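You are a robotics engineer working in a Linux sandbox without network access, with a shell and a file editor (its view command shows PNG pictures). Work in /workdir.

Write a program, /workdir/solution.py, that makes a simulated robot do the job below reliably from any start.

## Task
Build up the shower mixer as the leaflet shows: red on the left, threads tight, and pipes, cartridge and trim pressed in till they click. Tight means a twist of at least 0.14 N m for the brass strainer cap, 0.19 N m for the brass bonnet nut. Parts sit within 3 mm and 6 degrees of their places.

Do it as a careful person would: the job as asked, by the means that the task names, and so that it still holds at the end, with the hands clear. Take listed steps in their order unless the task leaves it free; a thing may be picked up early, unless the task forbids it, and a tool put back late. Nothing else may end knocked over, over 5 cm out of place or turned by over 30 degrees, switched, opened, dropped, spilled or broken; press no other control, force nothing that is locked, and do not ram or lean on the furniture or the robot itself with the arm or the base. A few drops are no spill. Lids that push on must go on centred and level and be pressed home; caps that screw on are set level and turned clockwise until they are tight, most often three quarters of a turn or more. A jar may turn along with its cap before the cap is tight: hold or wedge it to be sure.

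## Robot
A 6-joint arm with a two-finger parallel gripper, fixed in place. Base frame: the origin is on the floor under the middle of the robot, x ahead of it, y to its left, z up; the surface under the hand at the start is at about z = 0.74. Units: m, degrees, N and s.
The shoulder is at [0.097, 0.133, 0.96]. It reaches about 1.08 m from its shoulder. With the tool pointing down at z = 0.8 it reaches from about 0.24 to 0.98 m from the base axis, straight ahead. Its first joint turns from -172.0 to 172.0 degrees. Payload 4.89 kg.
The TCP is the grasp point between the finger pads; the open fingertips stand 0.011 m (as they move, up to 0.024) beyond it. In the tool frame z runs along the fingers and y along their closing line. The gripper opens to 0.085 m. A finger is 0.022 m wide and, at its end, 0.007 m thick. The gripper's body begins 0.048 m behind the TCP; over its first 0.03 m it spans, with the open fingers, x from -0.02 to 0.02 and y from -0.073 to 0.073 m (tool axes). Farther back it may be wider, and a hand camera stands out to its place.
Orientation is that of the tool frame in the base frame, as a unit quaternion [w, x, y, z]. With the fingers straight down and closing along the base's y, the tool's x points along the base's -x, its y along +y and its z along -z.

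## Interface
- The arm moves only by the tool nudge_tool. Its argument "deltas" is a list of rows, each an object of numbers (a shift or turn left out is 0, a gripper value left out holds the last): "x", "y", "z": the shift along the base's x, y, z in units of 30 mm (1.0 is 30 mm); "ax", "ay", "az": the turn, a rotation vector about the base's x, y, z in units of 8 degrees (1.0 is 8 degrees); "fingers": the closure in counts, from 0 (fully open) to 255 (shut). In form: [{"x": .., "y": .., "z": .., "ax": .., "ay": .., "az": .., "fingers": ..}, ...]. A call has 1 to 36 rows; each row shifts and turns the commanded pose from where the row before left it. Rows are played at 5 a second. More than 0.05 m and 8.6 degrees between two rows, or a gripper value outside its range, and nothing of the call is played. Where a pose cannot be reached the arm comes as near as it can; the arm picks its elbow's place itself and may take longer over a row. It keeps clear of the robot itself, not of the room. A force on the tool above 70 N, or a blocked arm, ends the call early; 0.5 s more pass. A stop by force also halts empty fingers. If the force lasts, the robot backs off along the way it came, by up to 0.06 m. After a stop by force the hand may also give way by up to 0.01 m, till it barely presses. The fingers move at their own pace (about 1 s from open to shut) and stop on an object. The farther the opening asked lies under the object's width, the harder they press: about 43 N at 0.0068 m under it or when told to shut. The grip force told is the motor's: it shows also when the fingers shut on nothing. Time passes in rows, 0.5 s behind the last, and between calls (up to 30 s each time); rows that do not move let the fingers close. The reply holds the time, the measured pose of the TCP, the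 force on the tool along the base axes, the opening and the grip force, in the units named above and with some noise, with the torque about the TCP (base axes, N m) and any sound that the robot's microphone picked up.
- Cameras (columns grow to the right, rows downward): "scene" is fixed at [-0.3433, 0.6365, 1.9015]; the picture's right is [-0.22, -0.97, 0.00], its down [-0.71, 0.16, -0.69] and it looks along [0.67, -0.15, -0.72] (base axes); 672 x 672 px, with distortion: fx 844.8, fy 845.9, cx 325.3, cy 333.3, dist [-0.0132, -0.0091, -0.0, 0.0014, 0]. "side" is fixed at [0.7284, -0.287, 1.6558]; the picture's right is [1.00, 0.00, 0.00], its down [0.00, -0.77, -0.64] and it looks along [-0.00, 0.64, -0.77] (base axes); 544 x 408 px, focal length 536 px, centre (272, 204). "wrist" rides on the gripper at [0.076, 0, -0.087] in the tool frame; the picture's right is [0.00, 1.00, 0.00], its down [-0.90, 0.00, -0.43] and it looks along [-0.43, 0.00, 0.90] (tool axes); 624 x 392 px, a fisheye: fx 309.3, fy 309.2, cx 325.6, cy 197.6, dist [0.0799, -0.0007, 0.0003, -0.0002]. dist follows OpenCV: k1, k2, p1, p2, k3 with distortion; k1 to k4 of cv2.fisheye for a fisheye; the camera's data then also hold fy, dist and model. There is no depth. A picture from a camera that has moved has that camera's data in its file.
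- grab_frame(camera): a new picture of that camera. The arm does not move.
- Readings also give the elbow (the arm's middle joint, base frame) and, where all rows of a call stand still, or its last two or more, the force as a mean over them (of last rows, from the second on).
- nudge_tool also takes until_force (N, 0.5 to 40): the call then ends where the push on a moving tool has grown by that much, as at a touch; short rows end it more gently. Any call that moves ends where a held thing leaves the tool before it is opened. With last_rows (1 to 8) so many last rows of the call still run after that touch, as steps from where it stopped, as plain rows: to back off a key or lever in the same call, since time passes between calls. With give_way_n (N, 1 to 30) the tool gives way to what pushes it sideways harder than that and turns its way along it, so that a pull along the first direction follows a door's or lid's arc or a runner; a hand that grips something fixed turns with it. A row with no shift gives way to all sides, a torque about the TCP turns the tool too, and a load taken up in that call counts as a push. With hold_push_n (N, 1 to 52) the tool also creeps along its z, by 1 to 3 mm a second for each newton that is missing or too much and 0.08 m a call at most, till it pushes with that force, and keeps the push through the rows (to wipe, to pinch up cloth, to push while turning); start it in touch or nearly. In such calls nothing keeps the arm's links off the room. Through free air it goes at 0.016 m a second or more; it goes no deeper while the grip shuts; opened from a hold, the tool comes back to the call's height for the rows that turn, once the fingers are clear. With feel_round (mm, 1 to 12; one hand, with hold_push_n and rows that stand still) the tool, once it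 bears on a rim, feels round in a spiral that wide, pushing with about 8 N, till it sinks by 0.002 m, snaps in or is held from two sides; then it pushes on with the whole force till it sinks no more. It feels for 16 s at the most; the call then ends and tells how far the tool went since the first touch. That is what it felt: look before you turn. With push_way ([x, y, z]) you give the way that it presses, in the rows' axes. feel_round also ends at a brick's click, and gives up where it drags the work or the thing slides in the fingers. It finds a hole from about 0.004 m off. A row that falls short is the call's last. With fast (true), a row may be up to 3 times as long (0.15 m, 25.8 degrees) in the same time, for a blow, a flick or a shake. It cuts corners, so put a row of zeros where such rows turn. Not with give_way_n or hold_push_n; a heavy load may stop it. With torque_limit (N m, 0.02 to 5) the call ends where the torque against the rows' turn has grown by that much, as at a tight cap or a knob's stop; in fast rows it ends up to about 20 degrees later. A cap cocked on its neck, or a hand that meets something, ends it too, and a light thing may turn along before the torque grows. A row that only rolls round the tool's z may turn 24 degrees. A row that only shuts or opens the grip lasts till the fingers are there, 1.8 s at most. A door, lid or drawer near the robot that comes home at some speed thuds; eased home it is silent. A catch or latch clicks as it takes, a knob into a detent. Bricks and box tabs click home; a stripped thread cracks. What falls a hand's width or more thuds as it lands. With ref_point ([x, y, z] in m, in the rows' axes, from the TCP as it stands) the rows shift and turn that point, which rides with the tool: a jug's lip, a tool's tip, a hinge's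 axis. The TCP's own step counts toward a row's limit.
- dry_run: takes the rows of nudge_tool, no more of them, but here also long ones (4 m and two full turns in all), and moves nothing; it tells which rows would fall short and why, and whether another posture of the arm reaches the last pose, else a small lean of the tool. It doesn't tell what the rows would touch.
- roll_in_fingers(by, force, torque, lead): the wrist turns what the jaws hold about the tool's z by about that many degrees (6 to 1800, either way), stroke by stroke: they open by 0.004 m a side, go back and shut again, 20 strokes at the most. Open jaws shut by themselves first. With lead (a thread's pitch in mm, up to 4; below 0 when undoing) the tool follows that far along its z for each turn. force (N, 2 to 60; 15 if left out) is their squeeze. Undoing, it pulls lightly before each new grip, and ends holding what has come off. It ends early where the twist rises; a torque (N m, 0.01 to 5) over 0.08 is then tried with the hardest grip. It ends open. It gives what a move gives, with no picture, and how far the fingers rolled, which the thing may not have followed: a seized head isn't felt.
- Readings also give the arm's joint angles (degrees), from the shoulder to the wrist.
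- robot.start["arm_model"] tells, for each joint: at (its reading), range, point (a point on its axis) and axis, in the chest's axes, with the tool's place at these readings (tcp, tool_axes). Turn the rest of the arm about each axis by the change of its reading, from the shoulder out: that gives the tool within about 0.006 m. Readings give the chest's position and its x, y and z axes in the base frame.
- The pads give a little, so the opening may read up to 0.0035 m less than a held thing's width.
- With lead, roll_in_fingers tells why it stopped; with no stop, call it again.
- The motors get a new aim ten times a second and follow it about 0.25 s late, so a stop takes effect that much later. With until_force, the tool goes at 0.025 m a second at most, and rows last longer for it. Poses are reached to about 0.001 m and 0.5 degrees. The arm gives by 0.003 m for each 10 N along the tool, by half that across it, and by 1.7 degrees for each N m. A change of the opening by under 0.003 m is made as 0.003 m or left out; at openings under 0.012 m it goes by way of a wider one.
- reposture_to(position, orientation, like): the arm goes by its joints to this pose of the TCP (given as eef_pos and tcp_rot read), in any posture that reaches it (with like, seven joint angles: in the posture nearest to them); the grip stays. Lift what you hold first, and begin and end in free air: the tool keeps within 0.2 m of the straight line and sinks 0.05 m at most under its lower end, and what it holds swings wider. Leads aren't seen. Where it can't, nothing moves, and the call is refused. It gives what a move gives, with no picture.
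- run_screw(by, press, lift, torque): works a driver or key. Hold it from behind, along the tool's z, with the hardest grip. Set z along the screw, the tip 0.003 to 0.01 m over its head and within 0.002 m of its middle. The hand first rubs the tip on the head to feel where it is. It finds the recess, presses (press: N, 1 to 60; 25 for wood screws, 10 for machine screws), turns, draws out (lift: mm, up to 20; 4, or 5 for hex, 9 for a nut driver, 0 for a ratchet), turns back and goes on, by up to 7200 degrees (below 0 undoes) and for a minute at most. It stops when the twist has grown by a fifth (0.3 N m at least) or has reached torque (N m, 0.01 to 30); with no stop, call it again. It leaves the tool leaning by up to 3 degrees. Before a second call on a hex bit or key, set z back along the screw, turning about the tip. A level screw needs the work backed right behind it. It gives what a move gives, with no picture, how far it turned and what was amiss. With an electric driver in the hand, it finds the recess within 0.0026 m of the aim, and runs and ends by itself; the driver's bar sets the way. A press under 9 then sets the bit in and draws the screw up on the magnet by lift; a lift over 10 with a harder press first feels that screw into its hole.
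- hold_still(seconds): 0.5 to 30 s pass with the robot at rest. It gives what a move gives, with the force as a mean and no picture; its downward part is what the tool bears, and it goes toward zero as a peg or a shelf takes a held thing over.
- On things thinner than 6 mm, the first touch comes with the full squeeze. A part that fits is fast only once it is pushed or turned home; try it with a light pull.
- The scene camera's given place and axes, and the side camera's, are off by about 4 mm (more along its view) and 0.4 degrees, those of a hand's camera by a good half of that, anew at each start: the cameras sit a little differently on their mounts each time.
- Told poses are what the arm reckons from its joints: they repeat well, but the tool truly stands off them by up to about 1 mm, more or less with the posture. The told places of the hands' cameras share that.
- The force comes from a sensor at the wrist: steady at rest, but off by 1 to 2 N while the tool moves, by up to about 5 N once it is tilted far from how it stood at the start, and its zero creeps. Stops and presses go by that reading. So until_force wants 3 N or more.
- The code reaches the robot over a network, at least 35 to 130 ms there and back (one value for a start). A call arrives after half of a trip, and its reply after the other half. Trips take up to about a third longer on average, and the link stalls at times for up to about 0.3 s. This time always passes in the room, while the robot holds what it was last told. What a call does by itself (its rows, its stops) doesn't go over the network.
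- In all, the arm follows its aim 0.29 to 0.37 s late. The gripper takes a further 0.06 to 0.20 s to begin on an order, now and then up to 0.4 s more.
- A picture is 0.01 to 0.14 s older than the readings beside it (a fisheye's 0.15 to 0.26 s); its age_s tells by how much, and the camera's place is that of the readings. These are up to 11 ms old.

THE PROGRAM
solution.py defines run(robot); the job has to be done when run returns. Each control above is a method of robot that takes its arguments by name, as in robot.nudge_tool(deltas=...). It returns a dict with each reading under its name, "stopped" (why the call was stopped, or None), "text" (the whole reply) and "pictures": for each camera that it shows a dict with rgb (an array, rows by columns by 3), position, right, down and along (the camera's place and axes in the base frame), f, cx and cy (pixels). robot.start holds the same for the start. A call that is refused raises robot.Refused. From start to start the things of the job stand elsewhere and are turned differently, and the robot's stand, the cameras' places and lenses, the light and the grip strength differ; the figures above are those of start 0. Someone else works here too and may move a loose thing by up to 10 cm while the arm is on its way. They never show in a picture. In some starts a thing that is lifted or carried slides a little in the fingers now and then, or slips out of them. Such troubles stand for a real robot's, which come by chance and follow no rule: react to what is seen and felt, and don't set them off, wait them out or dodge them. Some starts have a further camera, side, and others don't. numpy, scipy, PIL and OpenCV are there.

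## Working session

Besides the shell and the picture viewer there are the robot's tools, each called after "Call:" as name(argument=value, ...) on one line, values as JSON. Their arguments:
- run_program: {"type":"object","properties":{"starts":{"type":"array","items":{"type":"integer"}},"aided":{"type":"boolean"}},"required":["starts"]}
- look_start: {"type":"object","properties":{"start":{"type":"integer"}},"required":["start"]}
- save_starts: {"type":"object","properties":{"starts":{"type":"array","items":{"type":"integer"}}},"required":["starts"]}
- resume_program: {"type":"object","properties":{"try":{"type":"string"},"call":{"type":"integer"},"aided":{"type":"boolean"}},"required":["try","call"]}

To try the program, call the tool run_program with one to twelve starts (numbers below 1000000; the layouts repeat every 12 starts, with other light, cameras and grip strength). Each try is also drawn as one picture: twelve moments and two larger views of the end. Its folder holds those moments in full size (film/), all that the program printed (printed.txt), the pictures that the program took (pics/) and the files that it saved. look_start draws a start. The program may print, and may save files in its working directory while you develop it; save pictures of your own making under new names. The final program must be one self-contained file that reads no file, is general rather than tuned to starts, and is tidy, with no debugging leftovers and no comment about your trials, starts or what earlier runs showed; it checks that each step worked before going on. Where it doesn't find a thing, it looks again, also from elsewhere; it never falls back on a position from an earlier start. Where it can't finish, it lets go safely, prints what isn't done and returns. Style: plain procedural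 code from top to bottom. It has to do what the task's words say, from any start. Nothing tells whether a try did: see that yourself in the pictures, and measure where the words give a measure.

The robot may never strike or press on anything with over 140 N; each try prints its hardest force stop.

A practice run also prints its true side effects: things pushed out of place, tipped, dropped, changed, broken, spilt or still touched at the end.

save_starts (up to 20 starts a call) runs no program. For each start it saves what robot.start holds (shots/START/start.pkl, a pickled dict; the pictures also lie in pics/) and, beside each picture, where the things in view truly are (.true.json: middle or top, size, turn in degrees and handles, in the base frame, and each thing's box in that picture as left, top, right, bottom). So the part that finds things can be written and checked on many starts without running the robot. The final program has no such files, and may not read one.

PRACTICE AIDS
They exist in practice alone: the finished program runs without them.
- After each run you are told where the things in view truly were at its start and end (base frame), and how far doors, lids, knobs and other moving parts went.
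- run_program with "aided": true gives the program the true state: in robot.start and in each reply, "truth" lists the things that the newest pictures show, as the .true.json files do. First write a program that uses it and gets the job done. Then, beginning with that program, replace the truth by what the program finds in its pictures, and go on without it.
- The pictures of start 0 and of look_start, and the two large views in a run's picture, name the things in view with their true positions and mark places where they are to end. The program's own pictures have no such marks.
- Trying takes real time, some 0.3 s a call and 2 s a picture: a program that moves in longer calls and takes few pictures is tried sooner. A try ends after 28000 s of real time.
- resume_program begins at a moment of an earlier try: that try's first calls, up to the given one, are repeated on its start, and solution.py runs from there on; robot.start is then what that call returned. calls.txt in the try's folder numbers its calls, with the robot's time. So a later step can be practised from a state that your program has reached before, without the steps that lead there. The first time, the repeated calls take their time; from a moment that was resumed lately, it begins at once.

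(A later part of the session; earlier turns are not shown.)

```bash
cd /workdir; ls; ls dev; wc -l dev/[a-g]_*.py
```

```text
__pycache__
dev
pics
runs
shots
solution.py
start0
a_geo.py
b_parts.py
build.sh
c_vis.py
cal5.pkl
d_arm.py
devtail.py
dims.py
e1.py
e2.py
e3.py
e4.py
e_world.py
ed.py
f_handle.py
g_fit.py
geo.py
lg.sh
lib.py
lr.sh
mot0.py
old
state.py
t1.py
t10.py
t11.py
t12.py
t13.py
t14.py
t15.py
t16.py
t17.py
t18.py
t19.py
t2.py
t20.py
t21.py
t22.py
t23.py
t3.py
t4.py
t5.py
t6.py
t7.py
t8.py
t9.py
util.py
vis0.py
x1.py
x2.py
x3.py
x4.py
x5.py
x6.py
xdrop.py
xh.py
xs.py
  118 dev/a_geo.py
  123 dev/b_parts.py
  193 dev/c_vis.py
  194 dev/d_arm.py
  268 dev/e_world.py
  207 dev/f_handle.py
  270 dev/g_fit.py
 1373 total
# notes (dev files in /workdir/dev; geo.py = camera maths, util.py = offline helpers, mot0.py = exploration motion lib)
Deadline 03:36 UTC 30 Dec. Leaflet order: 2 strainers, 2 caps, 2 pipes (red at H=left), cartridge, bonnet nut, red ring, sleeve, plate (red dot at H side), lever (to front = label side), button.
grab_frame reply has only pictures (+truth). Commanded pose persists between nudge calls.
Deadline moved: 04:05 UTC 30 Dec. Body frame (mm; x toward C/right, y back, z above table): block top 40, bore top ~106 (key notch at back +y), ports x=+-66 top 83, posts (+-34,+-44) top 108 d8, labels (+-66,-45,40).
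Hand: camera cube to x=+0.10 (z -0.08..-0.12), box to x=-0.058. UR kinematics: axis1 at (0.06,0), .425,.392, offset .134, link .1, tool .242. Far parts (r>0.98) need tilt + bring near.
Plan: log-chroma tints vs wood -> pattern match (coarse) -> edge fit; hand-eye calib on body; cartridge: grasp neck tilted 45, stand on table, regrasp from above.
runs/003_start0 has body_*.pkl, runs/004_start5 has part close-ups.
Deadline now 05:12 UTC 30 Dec
```

```bash
cd /workdir/dev; cat a_geo.py b_parts.py c_vis.py
```

```text
import functools
import itertools
import math

import cv2
import numpy as np
from scipy.spatial import ConvexHull
from scipy.spatial.transform import Rotation

MM = 0.001
TABLE = 0.74
UP = np.array([0.0, 0.0, 1.0])
ACROSS = np.array([0.0, 1.0, 0.0])


def unit(v):
    v = np.asarray(v, float)
    return v / np.linalg.norm(v, axis=-1, keepdims=True)


def wrap(angle, period=360.0):
    return (angle + period / 2) % period - period / 2


def heading(angle):
    a = math.radians(angle)
    return np.array([math.cos(a), math.sin(a), 0.0])


def bearing(v):
    return math.degrees(math.atan2(v[1], v[0]))


def turn(axis, angle):
    return Rotation.from_rotvec(unit(axis) * math.radians(angle)).as_matrix()


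def rotvec(rot):
    return np.degrees(Rotation.from_matrix(rot).as_rotvec())


def at_height(p, z):
    return np.array([p[0], p[1], z])


def pose(place=(0, 0, 0), axes=None):
    """The 4 x 4 matrix of a place and of axes (as columns)."""
    m = np.eye(4)
    m[:3, 3] = place
    if axes is not None:
        m[:3, :3] = axes
    return m


def upright(place, yaw):
    return pose(place, turn(UP, yaw))


def apply(m, points):
    return np.asarray(points, float) @ m[:3, :3].T + m[:3, 3]


def shifted(m, shift):
    return pose(m[:3, 3] + shift, m[:3, :3])


def changed(m, change):
    """A pose shifted by change[:3] and turned about its own origin by the rotation vector change[3:]."""
    return pose(m[:3, 3] + change[:3], Rotation.from_rotvec(change[3:], degrees=True).as_matrix() @ m[:3, :3])


def frame(x, z):
    """Axes with the given z, and with x as near to the given one as can be."""
    z = unit(z)
    x = unit(x - z * (x @ z))
    return np.column_stack([x, np.cross(z, x), z])


def camera_axes(pic):
    u, _, vt = np.linalg.svd(np.array([pic["right"], pic["down"], pic["along"]], float))
    return u @ vt


def project(pic, points):
    """Pixels of points given in the base frame."""
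    p = (np.asarray(points, float) - pic["position"]) @ camera_axes(pic).T
    k = pic.get("dist")
    if pic.get("model") == "fisheye":
        r = np.maximum(np.hypot(p[..., 0], p[..., 1]), 1e-9)
        t = np.arctan2(r, p[..., 2])
        t2 = t * t
        s = t * (1 + t2 * (k[0] + t2 * (k[1] + t2 * (k[2] + t2 * k[3])))) / r
        s = np.where(t < 1.5, s, 10 / r)
        x, y = p[..., 0] * s, p[..., 1] * s
    else:
        z = np.maximum(p[..., 2], 1e-3)
        x, y = np.clip(p[..., 0] / z, -1.2, 1.2), np.clip(p[..., 1] / z, -1.2, 1.2)
        if k is not None:
            r2 = x * x + y * y
            s = 1 + r2 * (k[0] + r2 * (k[1] + r2 * k[4]))
            x, y = (x * s + 2 * k[2] * x * y + k[3] * (r2 + 2 * x * x),
                    y * s + k[2] * (r2 + 2 * y * y) + 2 * k[3] * x * y)
    return np.stack([pic["cx"] + pic["f"] * x, pic["cy"] + pic.get("fy", pic["f"]) * y], -1)


def rays(pic, pixels):
    """Directions in the base frame along which pixels look."""
    px = np.asarray(pixels, float)
    lens = np.array([[pic["f"], 0, pic["cx"]], [0, pic.get("fy", pic["f"]), pic["cy"]], [0, 0, 1.0]])
    k = np.asarray(pic.get("dist", np.zeros(5)), float)
    undo = cv2.fisheye.undistortPoints if pic.get("model") == "fisheye" else cv2.undistortPoints
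    xy = undo(px.reshape(-1, 1, 2).copy(), lens, k).reshape(px.shape)
    return unit(np.concatenate([xy, np.ones(px.shape[:-1] + (1,))], -1)) @ camera_axes(pic)


def on_level(pic, pixels, z):
    d = rays(pic, pixels)
    return pic["position"] + d * ((z - pic["position"][2]) / d[..., 2:])


# Shapes: convex solids, each a set of points, measured in millimetres from the middle of the part's foot.
# The body's x points to its cold side and its y to the back.

def disc(radius, z, x=0, y=0, n=48):
    a = np.arange(n) * 2 * math.pi / n
    return np.column_stack([x + radius * np.cos(a), y + radius * np.sin(a), np.full(n, z)]) * MM


def drum(*profile, x=0, y=0, n=48):
    return np.vstack([disc(radius, z, x, y, n) for radius, z in profile])


def box(xs, ys, zs):
    return np.array([(x, y, z) for x in xs for y in ys for z in zs]) * MM


def tube(radius, half_length, yaw):
    return drum((radius, -half_length), (radius, half_length), n=12) @ frame(UP, heading(yaw)).T + INLET_HEIGHT * UP


INLET_HEIGHT = 0.0563
BLOCK = box((-110, 110), (-70, 70), (0, 38.4))
LABELS = [("red", box((-79, -57), (-57, -35), [38.4])), ("blue", box((57, 79), (-57, -35), [38.4]))]
POSTS = [drum((4, 46), (4, 107.1), x=x, y=y, n=24) for x in (-34, 34) for y in (-44, 44)]
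CASTING = [tube(13.5, 128, 0), tube(14, 68, 90), box((-42, 42), (-52, 52), (38, 43)),
           drum((23, 40), (23, 88), (18.5, 105), n=12)] + [drum((14, 40), (14, 82), x=x, n=12) for x in (-66, 66)]
LEAFLET = [box((-210, 210), (14.1 * k, 193), (0, 26.5 * (k + 1))) for k in range(10)]

# The room that each part takes up.
PIPE = drum((7.5, 0), (7.5, 90))
BULK = {
    "strainer": [drum((7.5, 0), (7.5, 40))],
    "cap": [drum((17.4, 0), (17.4, 23.5), (15, 26), n=6) @ turn(UP, 30)],
    "red pipe": [PIPE],
    "blue pipe": [PIPE],
    "cartridge": [drum((12, 0), (13.4, 1.5), (13.4, 50)), drum((8.5, 50), (8.5, 87)), drum((4.7, 87), (4.7, 106))],
    "nut": [drum((21.7, 0), (21.7, 16.5), (20.2, 18))],
    "ring": [drum((15, 0), (15, 12))],
    "sleeve": [drum((25, 0), (25, 60))],
    "plate": [drum((28, 0), (28, 20)), drum((85, 0), (85, 2), (28, 7))],
    "lever": [drum((21, 0), (21, 26), (17.5, 30)), box((21, 85), (-5.5, 5.5), (17, 24))],
    "button": [drum((13, 7), (13, 14.5), (11.5, 16)), drum((7.5, 0), (7.5, 7))],
}

# What the cameras see of each thing as it usually rests: solids with their tints.
LOOKS = {
    "body": [("brass", box((-126, 126), (-14, 14), [56]))] + LABELS,
    "ports": [("dark", disc(13.6, 105)), ("dark", disc(7.6, 82.1, -66)), ("dark", disc(7.6, 82.1, 66))] + LABELS,
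    "leaflet": [("grey", box((-210, 210), (0, 12), [8]))],
    "strainer": [("white", drum((7.5, 30), (7.5, 40)))],
    "cap": [("brass", BULK["cap"][0])],
    "red pipe": [("red", PIPE)],
    "blue pipe": [("blue", PIPE)],
    "cartridge": list(zip(("white", "grey", "brass"), BULK["cartridge"])),
    "nut": [("brass", BULK["nut"][0])],
    "ring": [("red", BULK["ring"][0])],
    "sleeve": [("grey", disc(25, 60)), ("dark", disc(22.5, 60))],
    "plate": [("grey", disc(85, 2)), ("red", disc(11, 5, -57)), ("blue", disc(11, 5, 57))],
    "lever": [("grey", drum((21, 25), (17.5, 30))), ("grey", box((21, 85), (-5.5, 5.5), (19, 23)))],
    "button": [("grey", BULK["button"][0])],
}
FALLEN_LOOKS = {
    "strainer": [("grey", BULK["strainer"][0])] + LOOKS["strainer"],
    "sleeve": [("chrome", drum((22.5, 0), (22.5, 60)))],
    "lever": [("chrome", solid) for solid in BULK["lever"]],
    "button": [("grey", solid) for solid in BULK["button"]],
}
# Edges within a part's outline that tell its two ends apart.
RIMS = {"strainer": [disc(7.5, 30)], "cap": [disc(12, 0)], "nut": [disc(10, 18), disc(18.5, 0)],
        "lever": [disc(8, 30), disc(17.5, 30), disc(5, 0), disc(21, 0)], "button": [disc(7.5, 0)]}
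HOLES = {"nut": 10, "ring": 8.5, "sleeve": 22.5, "plate": 28, "lever": 8}
LUG = ("blue", box((13, 17.5), (-2.4, 2.4), (45, 50)))
END_FOR_END = pose((0, 0, 0.09), turn((1, 0, 0), 180))

# The tilts at which each part can rest, the usual one first, and the score that a clear sight of it gets on the map.
TILTS = {"strainer": (0, 90, 180), "cap": (0, 90, 180), "red pipe": (90,), "blue pipe": (90,), "cartridge": (90, 0),
         "nut": (0, 90, 180), "ring": (0, 90), "sleeve": (0, 90), "plate": (0,), "lever": (0, 90, -90, 180),
         "button": (0, 45, 90, 180)}
PAR = {"strainer": 0.78, "cap": 0.68, "red pipe": 0.82, "blue pipe": 0.82, "cartridge": 0.62, "nut": 0.68, "ring": 0.68,
       "sleeve": 0.3, "plate": 0.6, "lever": 0.5, "button": 0.82}


def tilt_of(where):
    return math.degrees(math.acos(np.clip(where[2, 2], -1, 1)))


def looks_of(name, where):
    return FALLEN_LOOKS[name] if name in FALLEN_LOOKS and tilt_of(where) > 25 else LOOKS[name]


def centre_of(name):
    """The point half way up a part's axis."""
    return np.vstack(BULK[name])[:, 2].max() / 2 * UP


def resting(name, axes):
    """The pose in which a part with these axes rests on the level z = 0, with its centre over the origin."""
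    return pose(at_height(-axes @ centre_of(name), -np.min(np.vstack(BULK[name]) @ axes[2])), axes)


def stances(name, tilt):
    """The poses in which a part can rest at this tilt, turned every way."""
    axes = turn(ACROSS, tilt)
    if name == "lever":
        axes = turn(ACROSS, 10 * (abs(tilt) == 90)) @ turn((1, 0, 0), tilt)
    if tilt % 180:
        period = 180 if name in ("red pipe", "blue pipe", "ring", "sleeve") else 360
    else:
        period = {"cap": 60, "plate": 360, "lever": 360}.get(name, 1)
    return [resting(name, turn(UP, yaw) @ axes) for yaw in range(0, period, 6)]


def cloud(solids, step=0.006):
    """Points that fill the solids."""
    points = list(solids)
    for solid in solids:
        ticks = [np.linspace(low, high, 2 + int((high - low) / step)) for low, high in zip(solid.min(0), solid.max(0))]
        grid = np.stack(np.meshgrid(*ticks), -1).reshape(-1, 3)
        faces = ConvexHull(solid).equations
        points.append(grid[np.max(grid @ faces[:, :3].T + faces[:, 3], 1) < 1e-6])
    return np.vstack(points)


LENS_AXES = frame(np.array([0.0, 1.0, 0.0]), [-0.4305, 0, 0.9026])
NOMINAL_MOUNT = pose([0.076, 0, -0.087], LENS_AXES)


EDGE = 0.035


def ramp(v, zero, one):
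    return np.clip((v - zero) / (one - zero), 0, 1)


def prepared(pic):
    """Rates each pixel's colour against that of the table's wood, which takes out the light and the colour cast."""
    pic = dict(pic, clear=np.pad(np.ones(np.subtract(pic["rgb"].shape[:2], 6), np.float32), 3))
    pic["smooth"] = cv2.GaussianBlur(pic["rgb"].astype(np.float32), (0, 0), 0.6)
    logs = np.log(pic["smooth"] + 10)
    a, b, light = logs[..., 0] - logs[..., 1], logs[..., 2] - logs[..., 1], logs.mean(-1)
    wood = (a > 0.1) & (a < 0.5) & (b < -0.2) & (b > -0.6) & (light > 4.2)
    a, b, light = (v - np.median(v[wood]) for v in (a, b, light))
    blue = ramp(b, 0.55, 0.8)
    grey = ramp(b, 0.1, 0.22) * ramp(a, 0.03, -0.06) * (1 - blue)
    brass, dark = ramp(b, -0.2, -0.4), ramp(light, -0.5, -1.3)
    pic["tints"] = {
        "brass": brass,
        "red": ramp(a, 0.25, 0.5) * ramp(b, -0.15, 0.05),
        "blue": blue,
        "grey": grey,
        "white": grey * ramp(light, -0.15, 0.1),
        "dark": dark,
        "chrome": np.maximum(grey, ramp(light, -0.7, -1.1) * (1 - brass) * (1 - blue)),
    }
    return pic


def mounted(pic, mount):
    """The picture with its camera placed by the tool's pose and the camera's mount."""
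    m = pic["tool"] @ mount
    return dict(pic, position=m[:3, 3], right=m[:3, 0], down=m[:3, 1], along=m[:3, 2])


def sample(image, pixels):
    px = np.asarray(pixels, np.float32)
    return cv2.remap(image, px[..., 0], px[..., 1], cv2.INTER_LINEAR)


def outline(pic, solid):
    """Points along the outline of a convex solid as the camera sees it, with their outward normals in the picture."""
    sight = solid - pic["position"]
    local = sight @ frame(pic["right"], sight.mean(0))
    corners = solid[cv2.convexHull((local[:, :2] / local[:, 2:]).astype(np.float32), returnPoints=False)[:, 0]]
    corners = np.vstack([corners, corners[:1]])
    way = np.r_[0, np.cumsum(np.linalg.norm(np.diff(project(pic, corners), axis=0), axis=1))]
    at = np.linspace(0, way[-1], int(np.clip(way[-1] / 3, 8, 200)) + 1)[:-1] + 0.7
    points, ahead = (np.column_stack([np.interp(s, way, c, period=way[-1]) for c in corners.T]) for s in (at, at + 0.3))
    px = project(pic, points)
    normals = unit(project(pic, ahead) - px + 1e-9)[:, ::-1] * (1, -1)
    return points, normals * np.sign(np.sum(normals * (px - px.mean(0))))


def find_edges(pic, px, normals, tint, reach):
    """Seeks along each normal for the sharpest edge that has the tint on its inner side, or for any clear edge."""
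    steps = np.arange(-reach - 2.5, reach + 2.6, 0.5)
    line = px[:, None] + normals[:, None] * steps[:, None]
    sideways = normals[:, None, ::-1] * (1, -1)
    colour = sum(sample(pic["smooth"], line + k * sideways) for k in (-1, 0, 1)) / 3
    slope = np.linalg.norm(colour[:, 2:] - colour[:, :-2], axis=-1)[:, 3:-3]
    before, here, after = slope[:, :-2], slope[:, 1:-1], slope[:, 2:]
    if tint:
        inside = sample(pic["tints"][tint], line)
        fall = (inside[:, :-8] - inside[:, 8:])[:, 1:-1]
    else:
        fall = 1.0 * (here > EDGE * (np.linalg.norm(colour, axis=-1)[:, 5:-5] + 40))
    merit = np.sqrt(here) * fall * ((here >= before) & (here >= after) & (here > 3) & (fall > 0.15))
    pick = np.arange(len(px)), merit.argmax(1)
    bend = np.minimum(before[pick] - 2 * here[pick] + after[pick], -1e-6)
    offset = steps[5:-5][pick[1]] + 0.25 * (before[pick] - after[pick]) / bend
    return px + normals * offset[:, None], merit[pick] > 0


def hidden(points, eye, hulls):
    """Which of the points lie behind one of the hulls, as seen from the eye."""
    between = points[:, None] + unit(eye - points)[:, None] * np.array([[2], [4], [7], [11], [17], [26]]) * MM
    return sum((np.max(between @ faces[:, :3].T + faces[:, 3], -1) < -0.0004).sum(1) for faces in hulls) > 0


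def fit_outline(pics, looks, guess, slack, reaches=(5, 3, 2, 1.5), bulk=(), mount=None):
    """Shifts and turns a pose, within the slack (mm, degrees), until the outlines lie on edges in the pictures.

    Tells the pose, the share of the outline's points that lie on edges, and their number. Given the camera's mount,
    it corrects that too.
    """
    slack = np.r_[np.multiply(slack[:3], MM), slack[3:], [0] * 6 if mount is None else [0.003] * 3 + [0.5] * 3]
    free, hulls = slack > 0, [ConvexHull(solid).equations for solid in bulk]

    def unpack(x):
        change = np.zeros(12)
        change[free] = x * slack[free]
        if mount is None:
            return changed(guess, change[:6]), None, pics
        new_mount = changed(mount, change[6:])
        return changed(guess, change[:6]), new_mount, [mounted(pic, new_mount) for pic in pics]

    def misses(x):
        where, _, views = unpack(x)
        return np.concatenate([np.sum((project(view, apply(where, points)) - edges) * normals, 1)
                               for view, (points, edges, normals) in zip(views, matches)])

    x = np.zeros(free.sum())
    for reach in reaches:
        where, _, views = unpack(x)
        matches, in_sight, back = [], 0, np.linalg.inv(where)
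        for view in views:
            found = []
            for tint, solid in looks:
                points, normals = outline(view, apply(where, solid))
                px, points = project(view, points), apply(back, points)
                edges, ok = find_edges(view, px, normals, tint, reach)
                seen = (sample(view["clear"], px[None])[0] > 0.99) > hidden(points, apply(back, view["position"]), hulls)
                in_sight += seen.sum()
                found.append((points[ok & seen], edges[ok & seen], normals[ok & seen]))
            matches.append([np.vstack(column) for column in zip(*found)])
        for _ in range(4):
            miss = misses(x)
            slopes = np.column_stack([(misses(x + 0.001 * e) - miss) / 0.001 for e in np.eye(len(x))])
            weight = 1 / (1 + (3 * miss / reach) ** 2)
            x = x - np.linalg.solve(slopes.T * weight @ slopes + np.eye(len(x)), slopes.T * weight @ miss + x)
    (where, new_mount, _), hits = unpack(x), np.sum(abs(misses(x)) < 0.8)
    return {"pose": where, "quality": hits / max(in_sight, 30), "hits": hits, "points": in_sight, "mount": new_mount}


def without(pic, solids):
    """The picture with the pixels that these solids cover left out."""
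    clear = pic["clear"].copy()
    for solid in solids:
        if np.all(unit(solid - pic["position"]) @ pic["along"] > 0.1):
            cv2.fillPoly(clear, [project(pic, outline(pic, solid)[0]).round().astype(np.int32)], 0)
    return dict(pic, clear=cv2.erode(clear, np.ones((3, 3), np.uint8)))


def new_plan(pics, origin, half_x, half_y, cell=0.002):
    """A map of the surface round the origin, on which the pictures are laid level by level."""
    xs, ys = (np.arange(-round(half / cell), round(half / cell) + 1) * cell for half in (half_x, half_y))
    places = apply(origin, np.dstack(np.meshgrid(xs, ys, [0.0], indexing="ij")))
    return {"pics": pics, "origin": origin, "cell": cell, "places": places, "levels": {}}


def plan_view(plan, tint, height):
    """A tint on a level, seen from above: the mean over the pictures. What lies on that level comes out sharp."""
    level = round(height / 0.004) * 0.004
    if level not in plan["levels"]:
        points, total, weights = plan["places"] + level * UP, 0, 1e-3
        for pic in plan["pics"]:
            px, sight = project(pic, points), points - pic["position"]
            weight = (sample(pic["clear"], px) * (sight[..., 2] ** 2 / np.sum(sight ** 2, -1)) ** 2).astype(np.float32)
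            total, weights = total + weight * np.array([sample(t, px) for t in pic["tints"].values()]), weights + weight
        plan["levels"][level] = dict(zip(plan["pics"][0]["tints"], total / weights))
    return plan["levels"][level][tint]


def stencil(solid, hole, cell):
    """Weights that take the mean inside a solid's footprint, less the mean over a band round it."""
    fine, middle = cell / 3, int((abs(solid[:, :2]).max() + 0.008) / cell) * 3 + 4
    inside = np.zeros((2 * middle + 1,) * 2, np.uint8)
    cv2.fillConvexPoly(inside, cv2.convexHull((solid[:, 1::-1] / fine + middle).round().astype(np.int32)), 1)
    if hole:
        cv2.circle(inside, (middle, middle), round(hole / fine), 0, -1)
    gap = cv2.distanceTransform(1 - inside, cv2.DIST_L2, 5) * fine
    band = (gap > 0.002) & (gap < 0.006)
    weights = (inside / inside.sum() - band / band.sum()).astype(np.float32)
    return 9 * cv2.resize(weights, None, fx=1 / 3, fy=1 / 3, interpolation=cv2.INTER_AREA)


def match(plan, name, options, count=1, within=math.inf):
    """The best places on the map for a thing in any of these stances, as pairs of a score (0 to 1) and a pose."""
    best, which = np.full(plan["places"].shape[:2], -1.0), 0
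    for k, stance in enumerate(options):
        scores, standing = [], abs(stance[2, 2]) > 0.9
        for tint, solid in looks_of(name, stance):
            solid = apply(stance, solid)
            view = plan_view(plan, tint, solid[:, 2].max() if standing else solid[:, 2].mean())
            hole = HOLES.get(name, 0) * MM * (stance[2, 2] > 0.9 and not scores)
            scores.append(cv2.filter2D(view, -1, stencil(solid, hole, plan["cell"])))
        score = (np.mean(scores, 0) + np.min(scores, 0)) / 2
        best, which = np.maximum(best, score), np.where(score > best, k, which)
    found = []
    best[np.linalg.norm(plan["places"] - plan["origin"][:3, 3], axis=-1) > within] = -1
    for _ in range(count):
        at = np.unravel_index(best.argmax(), best.shape)
        found.append((best[at], pose(plan["places"][at], plan["origin"][:3, :3]) @ options[which[at]]))
        best[np.linalg.norm(plan["places"] - plan["places"][at], axis=-1) < 0.014] = -1
    return found
```

```bash
cd /workdir/dev; cat d_arm.py e_world.py
```

```text
# The arm. ARM holds its measures, its last reply, the tool's pose as read and as commanded, and the part in the hand.

ARM = {"held": None, "clicks": 0}
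FULL_OPEN = 0.0853
GIVE = 0.0004
ROLL_LIMIT = 166


class Setback(Exception):
    """A step went otherwise than planned."""


def note(reply):
    w, x, y, z = reply["tcp_rot"]
    ARM.update(reply=reply, tool=pose(reply["eef_pos"], Rotation.from_quat([x, y, z, w]).as_matrix()))
    ARM["clicks"] += any(word in row for row in reply["text"].split("\n") if "heard" in row for word in ("snap", "click"))
    part = ARM["held"]
    if part and (reply["opening"] < part["width"] - 0.008 or "left the tool" in (reply["stopped"] or "")):
        ARM.update(held=None, aim=ARM["tool"])
        raise Setback(f"the {part['name']} slipped out of the fingers")
    return reply


def connect(robot):
    """Takes the arm's measures from its model and notes where it stands."""
    model = robot.start["arm_model"]
    base, _, shoulder, elbow, wrist, hand, flange = np.array(model["point"], float)
    across = np.array(model["axis"][1])
    ARM.update(robot=robot, mount=NOMINAL_MOUNT, base=base + robot.start["chest position"],
               offset=(hand - base) @ across, link=abs((flange - hand) @ model["axis"][5]),
               stem=(model["tcp"] - hand) @ model["axis"][6], upper=np.linalg.norm(np.cross(elbow - shoulder, across)),
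               fore=np.linalg.norm(np.cross(wrist - elbow, across)))
    note(robot.start)
    ARM["aim"] = ARM["tool"]


def wrist_of(place, z):
    """For a TCP and a tool axis: the wrist's three centres, and the tool's x when the last joint reads zero."""
    hand = place - ARM["stem"] * z
    out = hand - ARM["base"]
    across = heading(bearing(out) + math.degrees(math.acos(min(ARM["offset"] / math.hypot(*out[:2]), 1))))
    link = unit(np.cross(z, across))
    knee = hand - ARM["link"] * link
    return [hand, knee, knee - ARM["offset"] * across], -link


def spare_reach(tool):
    """How far the arm is from full stretch, and from folding against its own body."""
    hand, _, wrist = np.subtract(wrist_of(tool[:3, 3], tool[:3, 2])[0], ARM["base"])
    nearest = np.interp(bearing(hand), (40, 55, 95, 135), (0.28, 0.39, 0.41, 0.53))
    return min(ARM["upper"] + ARM["fore"] - 0.008 - np.linalg.norm(wrist), math.hypot(*hand[:2]) - nearest)


def easier(place):
    """The level direction in which the reach gets easier."""
    out = place - ARM["base"]
    return heading(bearing(out)) * (1 if math.hypot(*out[:2]) < 0.6 else -1)


def roll_of(tool):
    zero = wrist_of(tool[:3, 3], tool[:3, 2])[1]
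    return math.degrees(math.atan2(np.cross(zero, tool[:3, 0]) @ tool[:3, 2], zero @ tool[:3, 0]))


def rolled(place, z, roll):
    z = unit(z)
    return pose(place, frame(turn(z, roll) @ wrist_of(place, z)[1], z))


def within_reach(tool):
    way = easier(tool[:3, 3])
    for _ in range(100):
        if spare_reach(tool) >= 0:
            break
        tool = shifted(tool, 0.003 * way)
    return tool


def arm_points(tool):
    """Points on the underside of the wrist and the forearm."""
    centres = wrist_of(tool[:3, 3], tool[:3, 2])[0]
    back = ARM["base"] - centres[2]
    span = np.linalg.norm(back)
    rise = math.acos(min((ARM["fore"] ** 2 + span ** 2 - ARM["upper"] ** 2) / (2 * ARM["fore"] * span), 1))
    centres.append(centres[2] + ARM["fore"] * turn(np.cross(back, UP), math.degrees(rise)) @ unit(back))
    spine = np.vstack([np.linspace(a, b, n) for a, b, n in zip(centres, centres[1:], (4, 4, 10))])
    return (spine[:, None] + np.vstack([disc(45, -30, n=8), [0, 0, -0.055]])).reshape(-1, 3)


def tip(opening):
    """How far the fingertips stand beyond the TCP."""
    return np.interp(opening, [0.018, 0.031, 0.045, 0.0585, 0.072, 0.0853], [24.3, 23.7, 21.9, 19.5, 16, 11.1]) * MM


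def finger_solids(opening):
    half, end = opening / 2 / MM, tip(opening) / MM
    pad = box((-11, 11), (half, half + 7.5), (end - 38, end))
    knuckle = np.vstack([box((-14, 14), (half + 1, half + 13), [end - 33]),
                         box((-19.5, 19.5), (half - 2, half + 27), [end - 48]),
                         box((-19.5, 19.5), (8, 40 + 0.8 * half), [-78])])
    return [solid * (1, side, 1) for solid in (pad, knuckle) for side in (1, -1)]


@functools.lru_cache(maxsize=None)
def hand_points(opening):
    housing = [drum((38, -78), (44, -130), n=12), box((-58, 100), (-25, 25), (-78, -125))]
    return np.vstack([cloud(finger_solids(opening), 0.005), cloud(housing, 0.009)])


def apart(a, b):
    return np.linalg.norm(a[:3, 3] - b[:3, 3]), np.linalg.norm(rotvec(b[:3, :3] @ a[:3, :3].T))


def line(start, goal, step=0.045, turn_step=8.0):
    """The poses of a straight move."""
    change = np.r_[goal[:3, 3] - start[:3, 3], rotvec(goal[:3, :3] @ start[:3, :3].T)]
    distance, angle = apart(start, goal)
    n = max(1, math.ceil(distance / step), math.ceil(angle / turn_step))
    return [changed(start, change * k / n) for k in range(1, n + 1)]


def follow(path, opening=None, **options):
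    """Plays the poses as rows. Tells whether they ran to their end."""
    for first in range(0, len(path), 36):
        rows = []
        for goal in path[first:first + 36]:
            shift, spin = goal[:3, 3] - ARM["aim"][:3, 3], rotvec(goal[:3, :3] @ ARM["aim"][:3, :3].T)
            rows.append(dict(zip(("x", "y", "z", "ax", "ay", "az"), np.r_[shift / 0.03, spin / 8].round(5).tolist())))
            if opening is not None:
                rows[-1]["fingers"] = float(np.clip(255 * (1 - opening / FULL_OPEN), 0, 255))
            ARM["aim"] = goal
        reply = note(ARM["robot"].nudge_tool(deltas=rows, **options))
        if reply["stopped"] or "out of reach" in reply["text"]:
            ARM["aim"] = ARM["tool"]
            return False
    return True


def move(goal, step=0.045, **options):
    return follow(line(ARM["aim"], goal, step) + [goal], **options)


def advance(shift, step=0.015, **options):
    return move(shifted(ARM["aim"], shift), step, **options)


def spin(angle, step=23, **options):
    """Rolls the tool about its own axis; pointing down, a positive angle is clockwise."""
    count = max(math.ceil(abs(angle) / step), 1)
    return follow([ARM["aim"] @ upright((0, 0, 0), angle * (k + 1) / count) for k in range(count)], **options)


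def settle(goal, within=0.0004, tries=7, way=-UP):
    """Goes to a pose and corrects what the joints leave over; they only answer to steps of about a millimetre."""
    if max(np.divide(apart(ARM["aim"], goal), (0.0001, 0.05))) > 1:
        move(goal, 0.01)
    for k in range(tries):
        distance, angle = apart(ARM["tool"], goal)
        if distance > 0.01 or angle > 5:
            raise Setback("the hand did not get to its place")
        if distance < within * (1 + 0.1 * k) and angle < 0.45:
            break
        miss = np.r_[goal[:3, 3] - ARM["tool"][:3, 3], rotvec(goal[:3, :3] @ ARM["tool"][:3, :3].T)]
        ARM["aim"] = changed(goal, -miss * (1 if distance > 0.001 or angle > 0.45 else 0.6))
        follow([shifted(goal, -0.002 * way), goal, goal])


def set_fingers(opening):
    follow([ARM["aim"]] * 2, opening=opening)


def force():
    """The mean force on the tool at rest."""
    return np.array(note(ARM["robot"].hold_still(seconds=0.5))["mean force"])


def ease(way, tare):
    """Backs off until the tool barely pushes."""
    for _ in range(4):
        push = (tare - force()) @ way
        ARM["aim"] = ARM["tool"]
        if push < 3:
            break
        advance(-way * push * GIVE)


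def take_picture():
    """A picture from the hand's camera, without the pixels that the fingers cover."""
    pic = prepared(ARM["robot"].grab_frame(camera="wrist")["pictures"]["wrist"])
    pic["tool"] = pose(ARM["tool"][:3, 3], camera_axes(pic).T @ LENS_AXES.T)
    fingers = [apply(pic["tool"], solid) for solid in finger_solids(ARM["reply"]["opening"])]
    return without(mounted(pic, ARM["mount"]), fingers)


# The table. WORLD holds the poses of the body and the leaflet, and the loose and the fitted parts with theirs.
# A loose part is "sure" once it is known which way up it rests.

WORLD = {"body": None, "leaflet": None, "plate's rest": [], "loose": [], "fitted": [], "steps": [],
         "false finds": [], "failed holds": [], "in doubt": True}
CELL, MAP_CORNER, MAP_SHAPE = 0.001, np.array([-0.5, -1.2]), (2400, 1900)


def solids_of(parts):
    return [apply(part["pose"], solid) for part in parts for solid in BULK[part["name"]]]


def middle_of(part):
    return apply(part["pose"], centre_of(part["name"]))


def bottom_of(part):
    return np.vstack(solids_of([part]))[:, 2].min()


def gap(a, b):
    """The level distance of two points."""
    return math.hypot(*(a - b)[:2])


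def is_standing(part):
    return tilt_of(part["pose"]) < 25


def drop_from_list(part):
    WORLD["loose"] = [other for other in WORLD["loose"] if other is not part]


def mixer_solids():
    return [apply(WORLD["body"], solid) for solid in CASTING + POSTS + [s for _, s in LABELS]] + solids_of(WORLD["fitted"])


def obstacles(*leaving_out):
    leaflet = [] if WORLD["leaflet"] is None else [apply(WORLD["leaflet"], solid) for solid in LEAFLET]
    loose = [part for part in WORLD["loose"] if not any(part is other for other in leaving_out)]
    return [apply(WORLD["body"], BLOCK)] + mixer_solids() + leaflet + solids_of(loose)


def cells(points):
    return np.clip((points[..., :2] - MAP_CORNER) / CELL, 0, np.subtract(MAP_SHAPE[::-1], 1)).round().astype(np.int32)


def relief(solids, margin):
    """A map of the heights of these solids, each grown by the margin."""
    heights = np.full(MAP_SHAPE, TABLE - MM, np.float32)
    for solid in sorted(solids, key=lambda points: points[:, 2].max()):
        corners, top = cv2.convexHull(cells(solid)), solid[:, 2].max() + margin
        cv2.fillConvexPoly(heights, corners, top)
        cv2.polylines(heights, [corners], True, top, max(2 * round(margin / CELL), 1))
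    return heights


def sunk(points, heights):
    """How far the deepest of the points lies under the map; less than zero where all are clear."""
    at = cells(points)
    return np.max(heights[at[..., 1], at[..., 0]] - points[..., 2])


def load_points(opening):
    """The hand and what it holds, in the tool's frame."""
    part, hand = ARM["held"], hand_points(round(opening, 3))
    return np.vstack([hand, apply(part["grip"], cloud(BULK[part["name"]]))]) if part else hand


def travel(goal, opening=None):
    """Goes to the goal just over everything in the way, and at half speed with a part in the hand."""
    start, heights, stride = ARM["aim"], relief(obstacles(), 0.025), 0.024 if ARM["held"] else 0.048
    points = np.vstack([load_points(ARM["reply"]["opening"]), load_points(opening or ARM["reply"]["opening"])])
    ends, (distance, angle) = [np.r_[m[:3, 3], m[:3, 2], roll_of(m)] for m in (start, goal)], apart(start, goal)
    count = 2 + int(max(abs(ends[1][6] - ends[0][6]) / 7.5, distance / (0.8 * stride), angle / 7))
    marks = [within_reach(rolled(v[:3], v[3:6], v[6])) for v in np.linspace(*ends, count)]
    floor = np.maximum(heights, TABLE + 0.02)
    needs = np.array([m[2, 3] + max(sunk(np.vstack([apply(m, points), arm_points(m)]), floor), 0) for m in marks])
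    steps = np.arange(count)
    levels = np.max(needs - 0.5 * stride * np.maximum(abs(steps[:, None] - steps) - 1, 0), 1)
    marks = [start] + [within_reach(pose(at_height(m[:3, 3], z), m[:3, :3])) for m, z in zip(marks, levels)] + [goal]
    path = [m for a, b in zip(marks, marks[1:]) for m in line(a, b, stride, 8.4)]
    if not follow(path + [goal] * 2, opening=opening):
        raise Setback("the arm was stopped on its way")


def view_pose(target, height, roll, slant=14):
    """A tool pose from which the camera, this high over the target, sees it at this slant."""
    z, sight = -UP, turn(ACROSS, -slant)[:, 2]
    for _ in range(40):
        tool = rolled(target, z, roll)
        along = tool[:3, :3] @ sight
        tool = shifted(tool, along * height / along[2] - tool[:3, :3] @ NOMINAL_MOUNT[:3, 3])
        if spare_reach(tool) > 0.01 or z[2] > -0.75:
            break
        z = unit(z - 0.03 * easier(target))
    return tool


def look_from(tool):
    """Takes a picture from this pose, or from over it where something is in the way."""
    points = np.vstack([apply(tool, hand_points(FULL_OPEN)), arm_points(tool)])
    travel(within_reach(shifted(tool, UP * max(sunk(points, relief(obstacles(), 0.025)), 0))), FULL_OPEN)
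    return take_picture()


def turned_about_up(yaws):
    return [upright((0, 0, 0), yaw) for yaw in yaws]


def measure_body(guess):
    """Looks into the body from four sides, which tells its pose and how the camera sits on the hand."""
    WORLD["body"] = guess
    pics = [look_from(pose(guess[:3, 3] + 0.16 * UP, frame(guess[:3, :3] @ heading(side), -UP)))
            for side in (150, -130, -50, 30)]
    body = match(new_plan(pics, guess, 0.14, 0.11), "ports", turned_about_up(range(-8, 9)))[0][1]
    looks = LOOKS["ports"] + [("dark", post) for post in POSTS]
    found = fit_outline(pics, looks, body, (5, 5, 0, 0, 0, 3), (8, 5, 3, 2, 1.5), mount=NOMINAL_MOUNT)
    if found["quality"] > 0.35:
        WORLD["body"], ARM["mount"] = found["pose"], found["mount"]
    return found["quality"] > 0.35


def find_body():
    pics = [prepared(pic) for camera, pic in ARM["robot"].start["pictures"].items() if camera == "scene"]
    for attempt in range(3):
        plan = new_plan(pics, pose((0.5, 0, TABLE)), 0.55, 0.8, 0.004)
        if measure_body(match(plan, "body", turned_about_up(range(0, 360, 4)))[0][1]):
            return
        pics = [look_from(view_pose(at_height(0.65 * heading(side), TABLE), 0.5, 30 * attempt))
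                for side in (-30, 0, 30, 60, 90)]
    raise Setback("the mixer's body was not found")


def marks_of(part):
    return looks_of(part["name"], part["pose"]) + [LUG] * part.get("lug known", False)


def edges_of(name):
    return LOOKS[name] if name == "plate" else [(None, solid) for solid in BULK[name] + RIMS.get(name, [])]


def refine(part, pics, reaches=(5, 3, 2, 1.5)):
    """Fits a resting part's outline to the pictures. Tells which share of the outline was seen."""
    name, tilt = part["name"], tilt_of(part["pose"])
    has_yaw = name in ("cap", "plate", "lever") or 25 < tilt < 155 or part.get("lug known", False)
    tilts = (4, 4, 4) if name == "plate" else (0.5 * (tilt > 25), 0, 0)
    found = fit_outline(pics, marks_of(part), part["pose"], (3, 3, *tilts, 4 * has_yaw), reaches)
    if found["quality"] > 0.25 and name == "lever":
        found = fit_outline(pics, edges_of(name), found["pose"], (2, 2, 0, 0, 0, 3), (4, 3, 2), BULK[name])
    if found["quality"] > 0.25:
        part["pose"] = found["pose"]
    return found["quality"]


def way_of(name):
    return next(step["way"] for step in WORLD["steps"] if step["name"] == name)


def set_pose(part, where):
    """A pipe's ends look alike: it is taken to lie the way round in which it is fitted, till it fails to click."""
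    reverse = "pipe" in part["name"] and where[:3, 2] @ way_of(part["name"]) < 0
    part["pose"] = where @ END_FOR_END if reverse else where


def is_still_there(part, plan):
    name = part["name"]
    stance = resting(name, plan["origin"][:3, :3].T @ part["pose"][:3, :3])
    return any(score > 0.5 * PAR[name] and gap(apply(where, centre_of(name)), middle_of(part)) < 0.008
               for score, where in match(plan, name, [stance], 6))


def identify(pics, wanted):
    """Finds the wanted parts: the best matches first, and no doubtful one where another thing is."""
    pics, first = [without(pic, mixer_solids()) for pic in pics], WORLD["leaflet"] is None
    plans = [new_plan(pics, WORLD["body"], 0.62, 0.38)]
    if first:
        behind = new_plan(pics, WORLD["body"] @ pose((0, 0.25, 0)), 0.4, 0.15)
        WORLD["leaflet"] = match(behind, "leaflet", turned_about_up(range(-20, 21, 2)))[0][1]
    else:
        plans.append(new_plan(pics, shifted(WORLD["body"], BLOCK[-1, 2] * UP), *BLOCK[-1, :2]))
    WORLD["loose"], wanted = [part for part in WORLD["loose"] if is_still_there(part, plans[0])], list(wanted)
    for part in WORLD["loose"]:
        wanted.remove(part["name"])
    found = []
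    for name, plan in itertools.product(sorted(set(wanted)), plans):
        options = [stance for tilt in TILTS[name][:1 if first else None] for stance in stances(name, tilt)]
        for score, where in match(plan, name, options, 8):
            part = {"name": name, "pose": where, "sure": first}
            doubts = sum(other == name and gap(place, middle_of(part)) < 0.02 for other, place in WORLD["false finds"])
            found.append((score / PAR[name] - 0.3 * doubts, part))
    for rating, part in sorted(found, key=lambda entry: -entry[0]):
        name, middle = part["name"], middle_of(part)
        if name not in wanted or rating < 0.5 or any(gap(middle, middle_of(other)) < 0.012 for other in WORLD["loose"]):
            continue
        if rating < 0.85 and sunk(at_height(middle, bottom_of(part) + 0.006), relief(obstacles(), 0.004)) > 0:
            continue
        showing = [pic for pic in pics if sample(pic["clear"], project(pic, [[middle]]))[0, 0] > 0.5]
        refine(part, sorted(showing, key=lambda pic: np.linalg.norm(pic["position"] - middle))[:4] or pics)
        set_pose(part, part["pose"])
        wanted.remove(name)
        WORLD["loose"].append(part)
    return wanted


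def survey():
    """Looks the table over for the parts not yet fitted, and again from elsewhere as long as one is missing."""
    wanted = [step["name"] for step in WORLD["steps"][len(WORLD["fitted"]):]]
    for roll in (0, 60, -60):
        pics = [look_from(view_pose(apply(WORLD["body"], (x, y, 0)), 0.38, roll))
                for k, y in enumerate((-0.22, 0, 0.2)) for x in (-0.42, -0.14, 0.14, 0.42)[::(-1) ** k]]
        if not identify(pics, wanted):
            break
    WORLD["in doubt"] = False
    plates = [part["pose"][:3, 3] for part in WORLD["loose"] if part["name"] == "plate"]
    WORLD["plate's rest"] = WORLD["plate's rest"] or plates


def merit(found):
    return found["hits"] - 0.35 * found["points"]


def best_rest(name, pics, spot):
    """Tries a part in every stance round a spot. Tells the fit whose edges are best borne out by the pictures."""
    plan, fits = new_plan(pics, pose(spot), 0.1, 0.1), []
    for tilt in TILTS[name]:
        options, size = stances(name, tilt), 2 if name == "cap" and tilt != 90 else 4
        for k in range(0, len(options), size):
            guess = match(plan, name, options[k:k + size], within=0.03)[0][1]
            fits.append(fit_outline(pics, edges_of(name), guess, (4, 4, 0, 0, 0, 10), (9, 6, 4, 2), BULK[name]))
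    fits.sort(key=merit)
    leaning = [fit_outline(pics, edges_of(name), found["pose"], (4, 4, 4, 10, 10, 10), (9, 6, 4, 2), BULK[name])
               for found in fits[-4:]]
    return max(fits[-1], *leaning, key=lambda found: merit(found) + 0.15 * found["points"] * (found is fits[-1]))


def find_lug(part, pics):
    """Finds where the standing cartridge's blue lug points, and looks at it once more from that side."""
    options = [part["pose"] @ stance for stance in turned_about_up(range(0, 360, 3))]
    lugs = np.array([apply(where, LUG[1] * 0.5 + LUG[1].mean(0) * 0.5) for where in options])
    scores = sum(sample(pic["tints"]["blue"], project(pic, lugs)).mean(1) for pic in pics)
    if scores.max() < 0.2:
        raise Setback("the cartridge's lug was not seen")
    part.update({"pose": options[scores.argmax()], "lug known": True})
    roll = roll_of(pose(part["pose"][:3, 3], frame(part["pose"][:3, 0], -UP)))
    facing = rolled(part["pose"][:3, 3] + 0.15 * UP, -UP, np.clip(roll, -ROLL_LIMIT, ROLL_LIMIT))
    refine(part, pics + [look_from(facing)])


def examine(part):
    """Looks at a part closely from four sides, to make sure that it is there and to tell how it rests."""
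    name, middle, rolls = part["name"], middle_of(part), (-135, -45, 45, 135)
    rolls = sorted(rolls, key=lambda roll: roll * -np.sign(roll_of(ARM["aim"]) or 1))
    pics = [without(look_from(view_pose(middle, 0.17, roll, 30)), mixer_solids()) for roll in rolls]
    on_block = np.all(abs(apply(np.linalg.inv(WORLD["body"]), middle)[:2]) < BLOCK[-1, :2])
    found = best_rest(name, pics, at_height(middle, TABLE + on_block * BLOCK[-1, 2]))
    if found["quality"] < 0.4:
        drop_from_list(part)
        WORLD["false finds"].append((name, middle))
        WORLD["in doubt"] = True
        raise Setback(f"the {name} is not where it seemed to be")
    part["lug known"] = False
    set_pose(part, found["pose"])
    if name == "cartridge" and is_standing(part):
        find_lug(part, pics)
    part["sure"] = True
```

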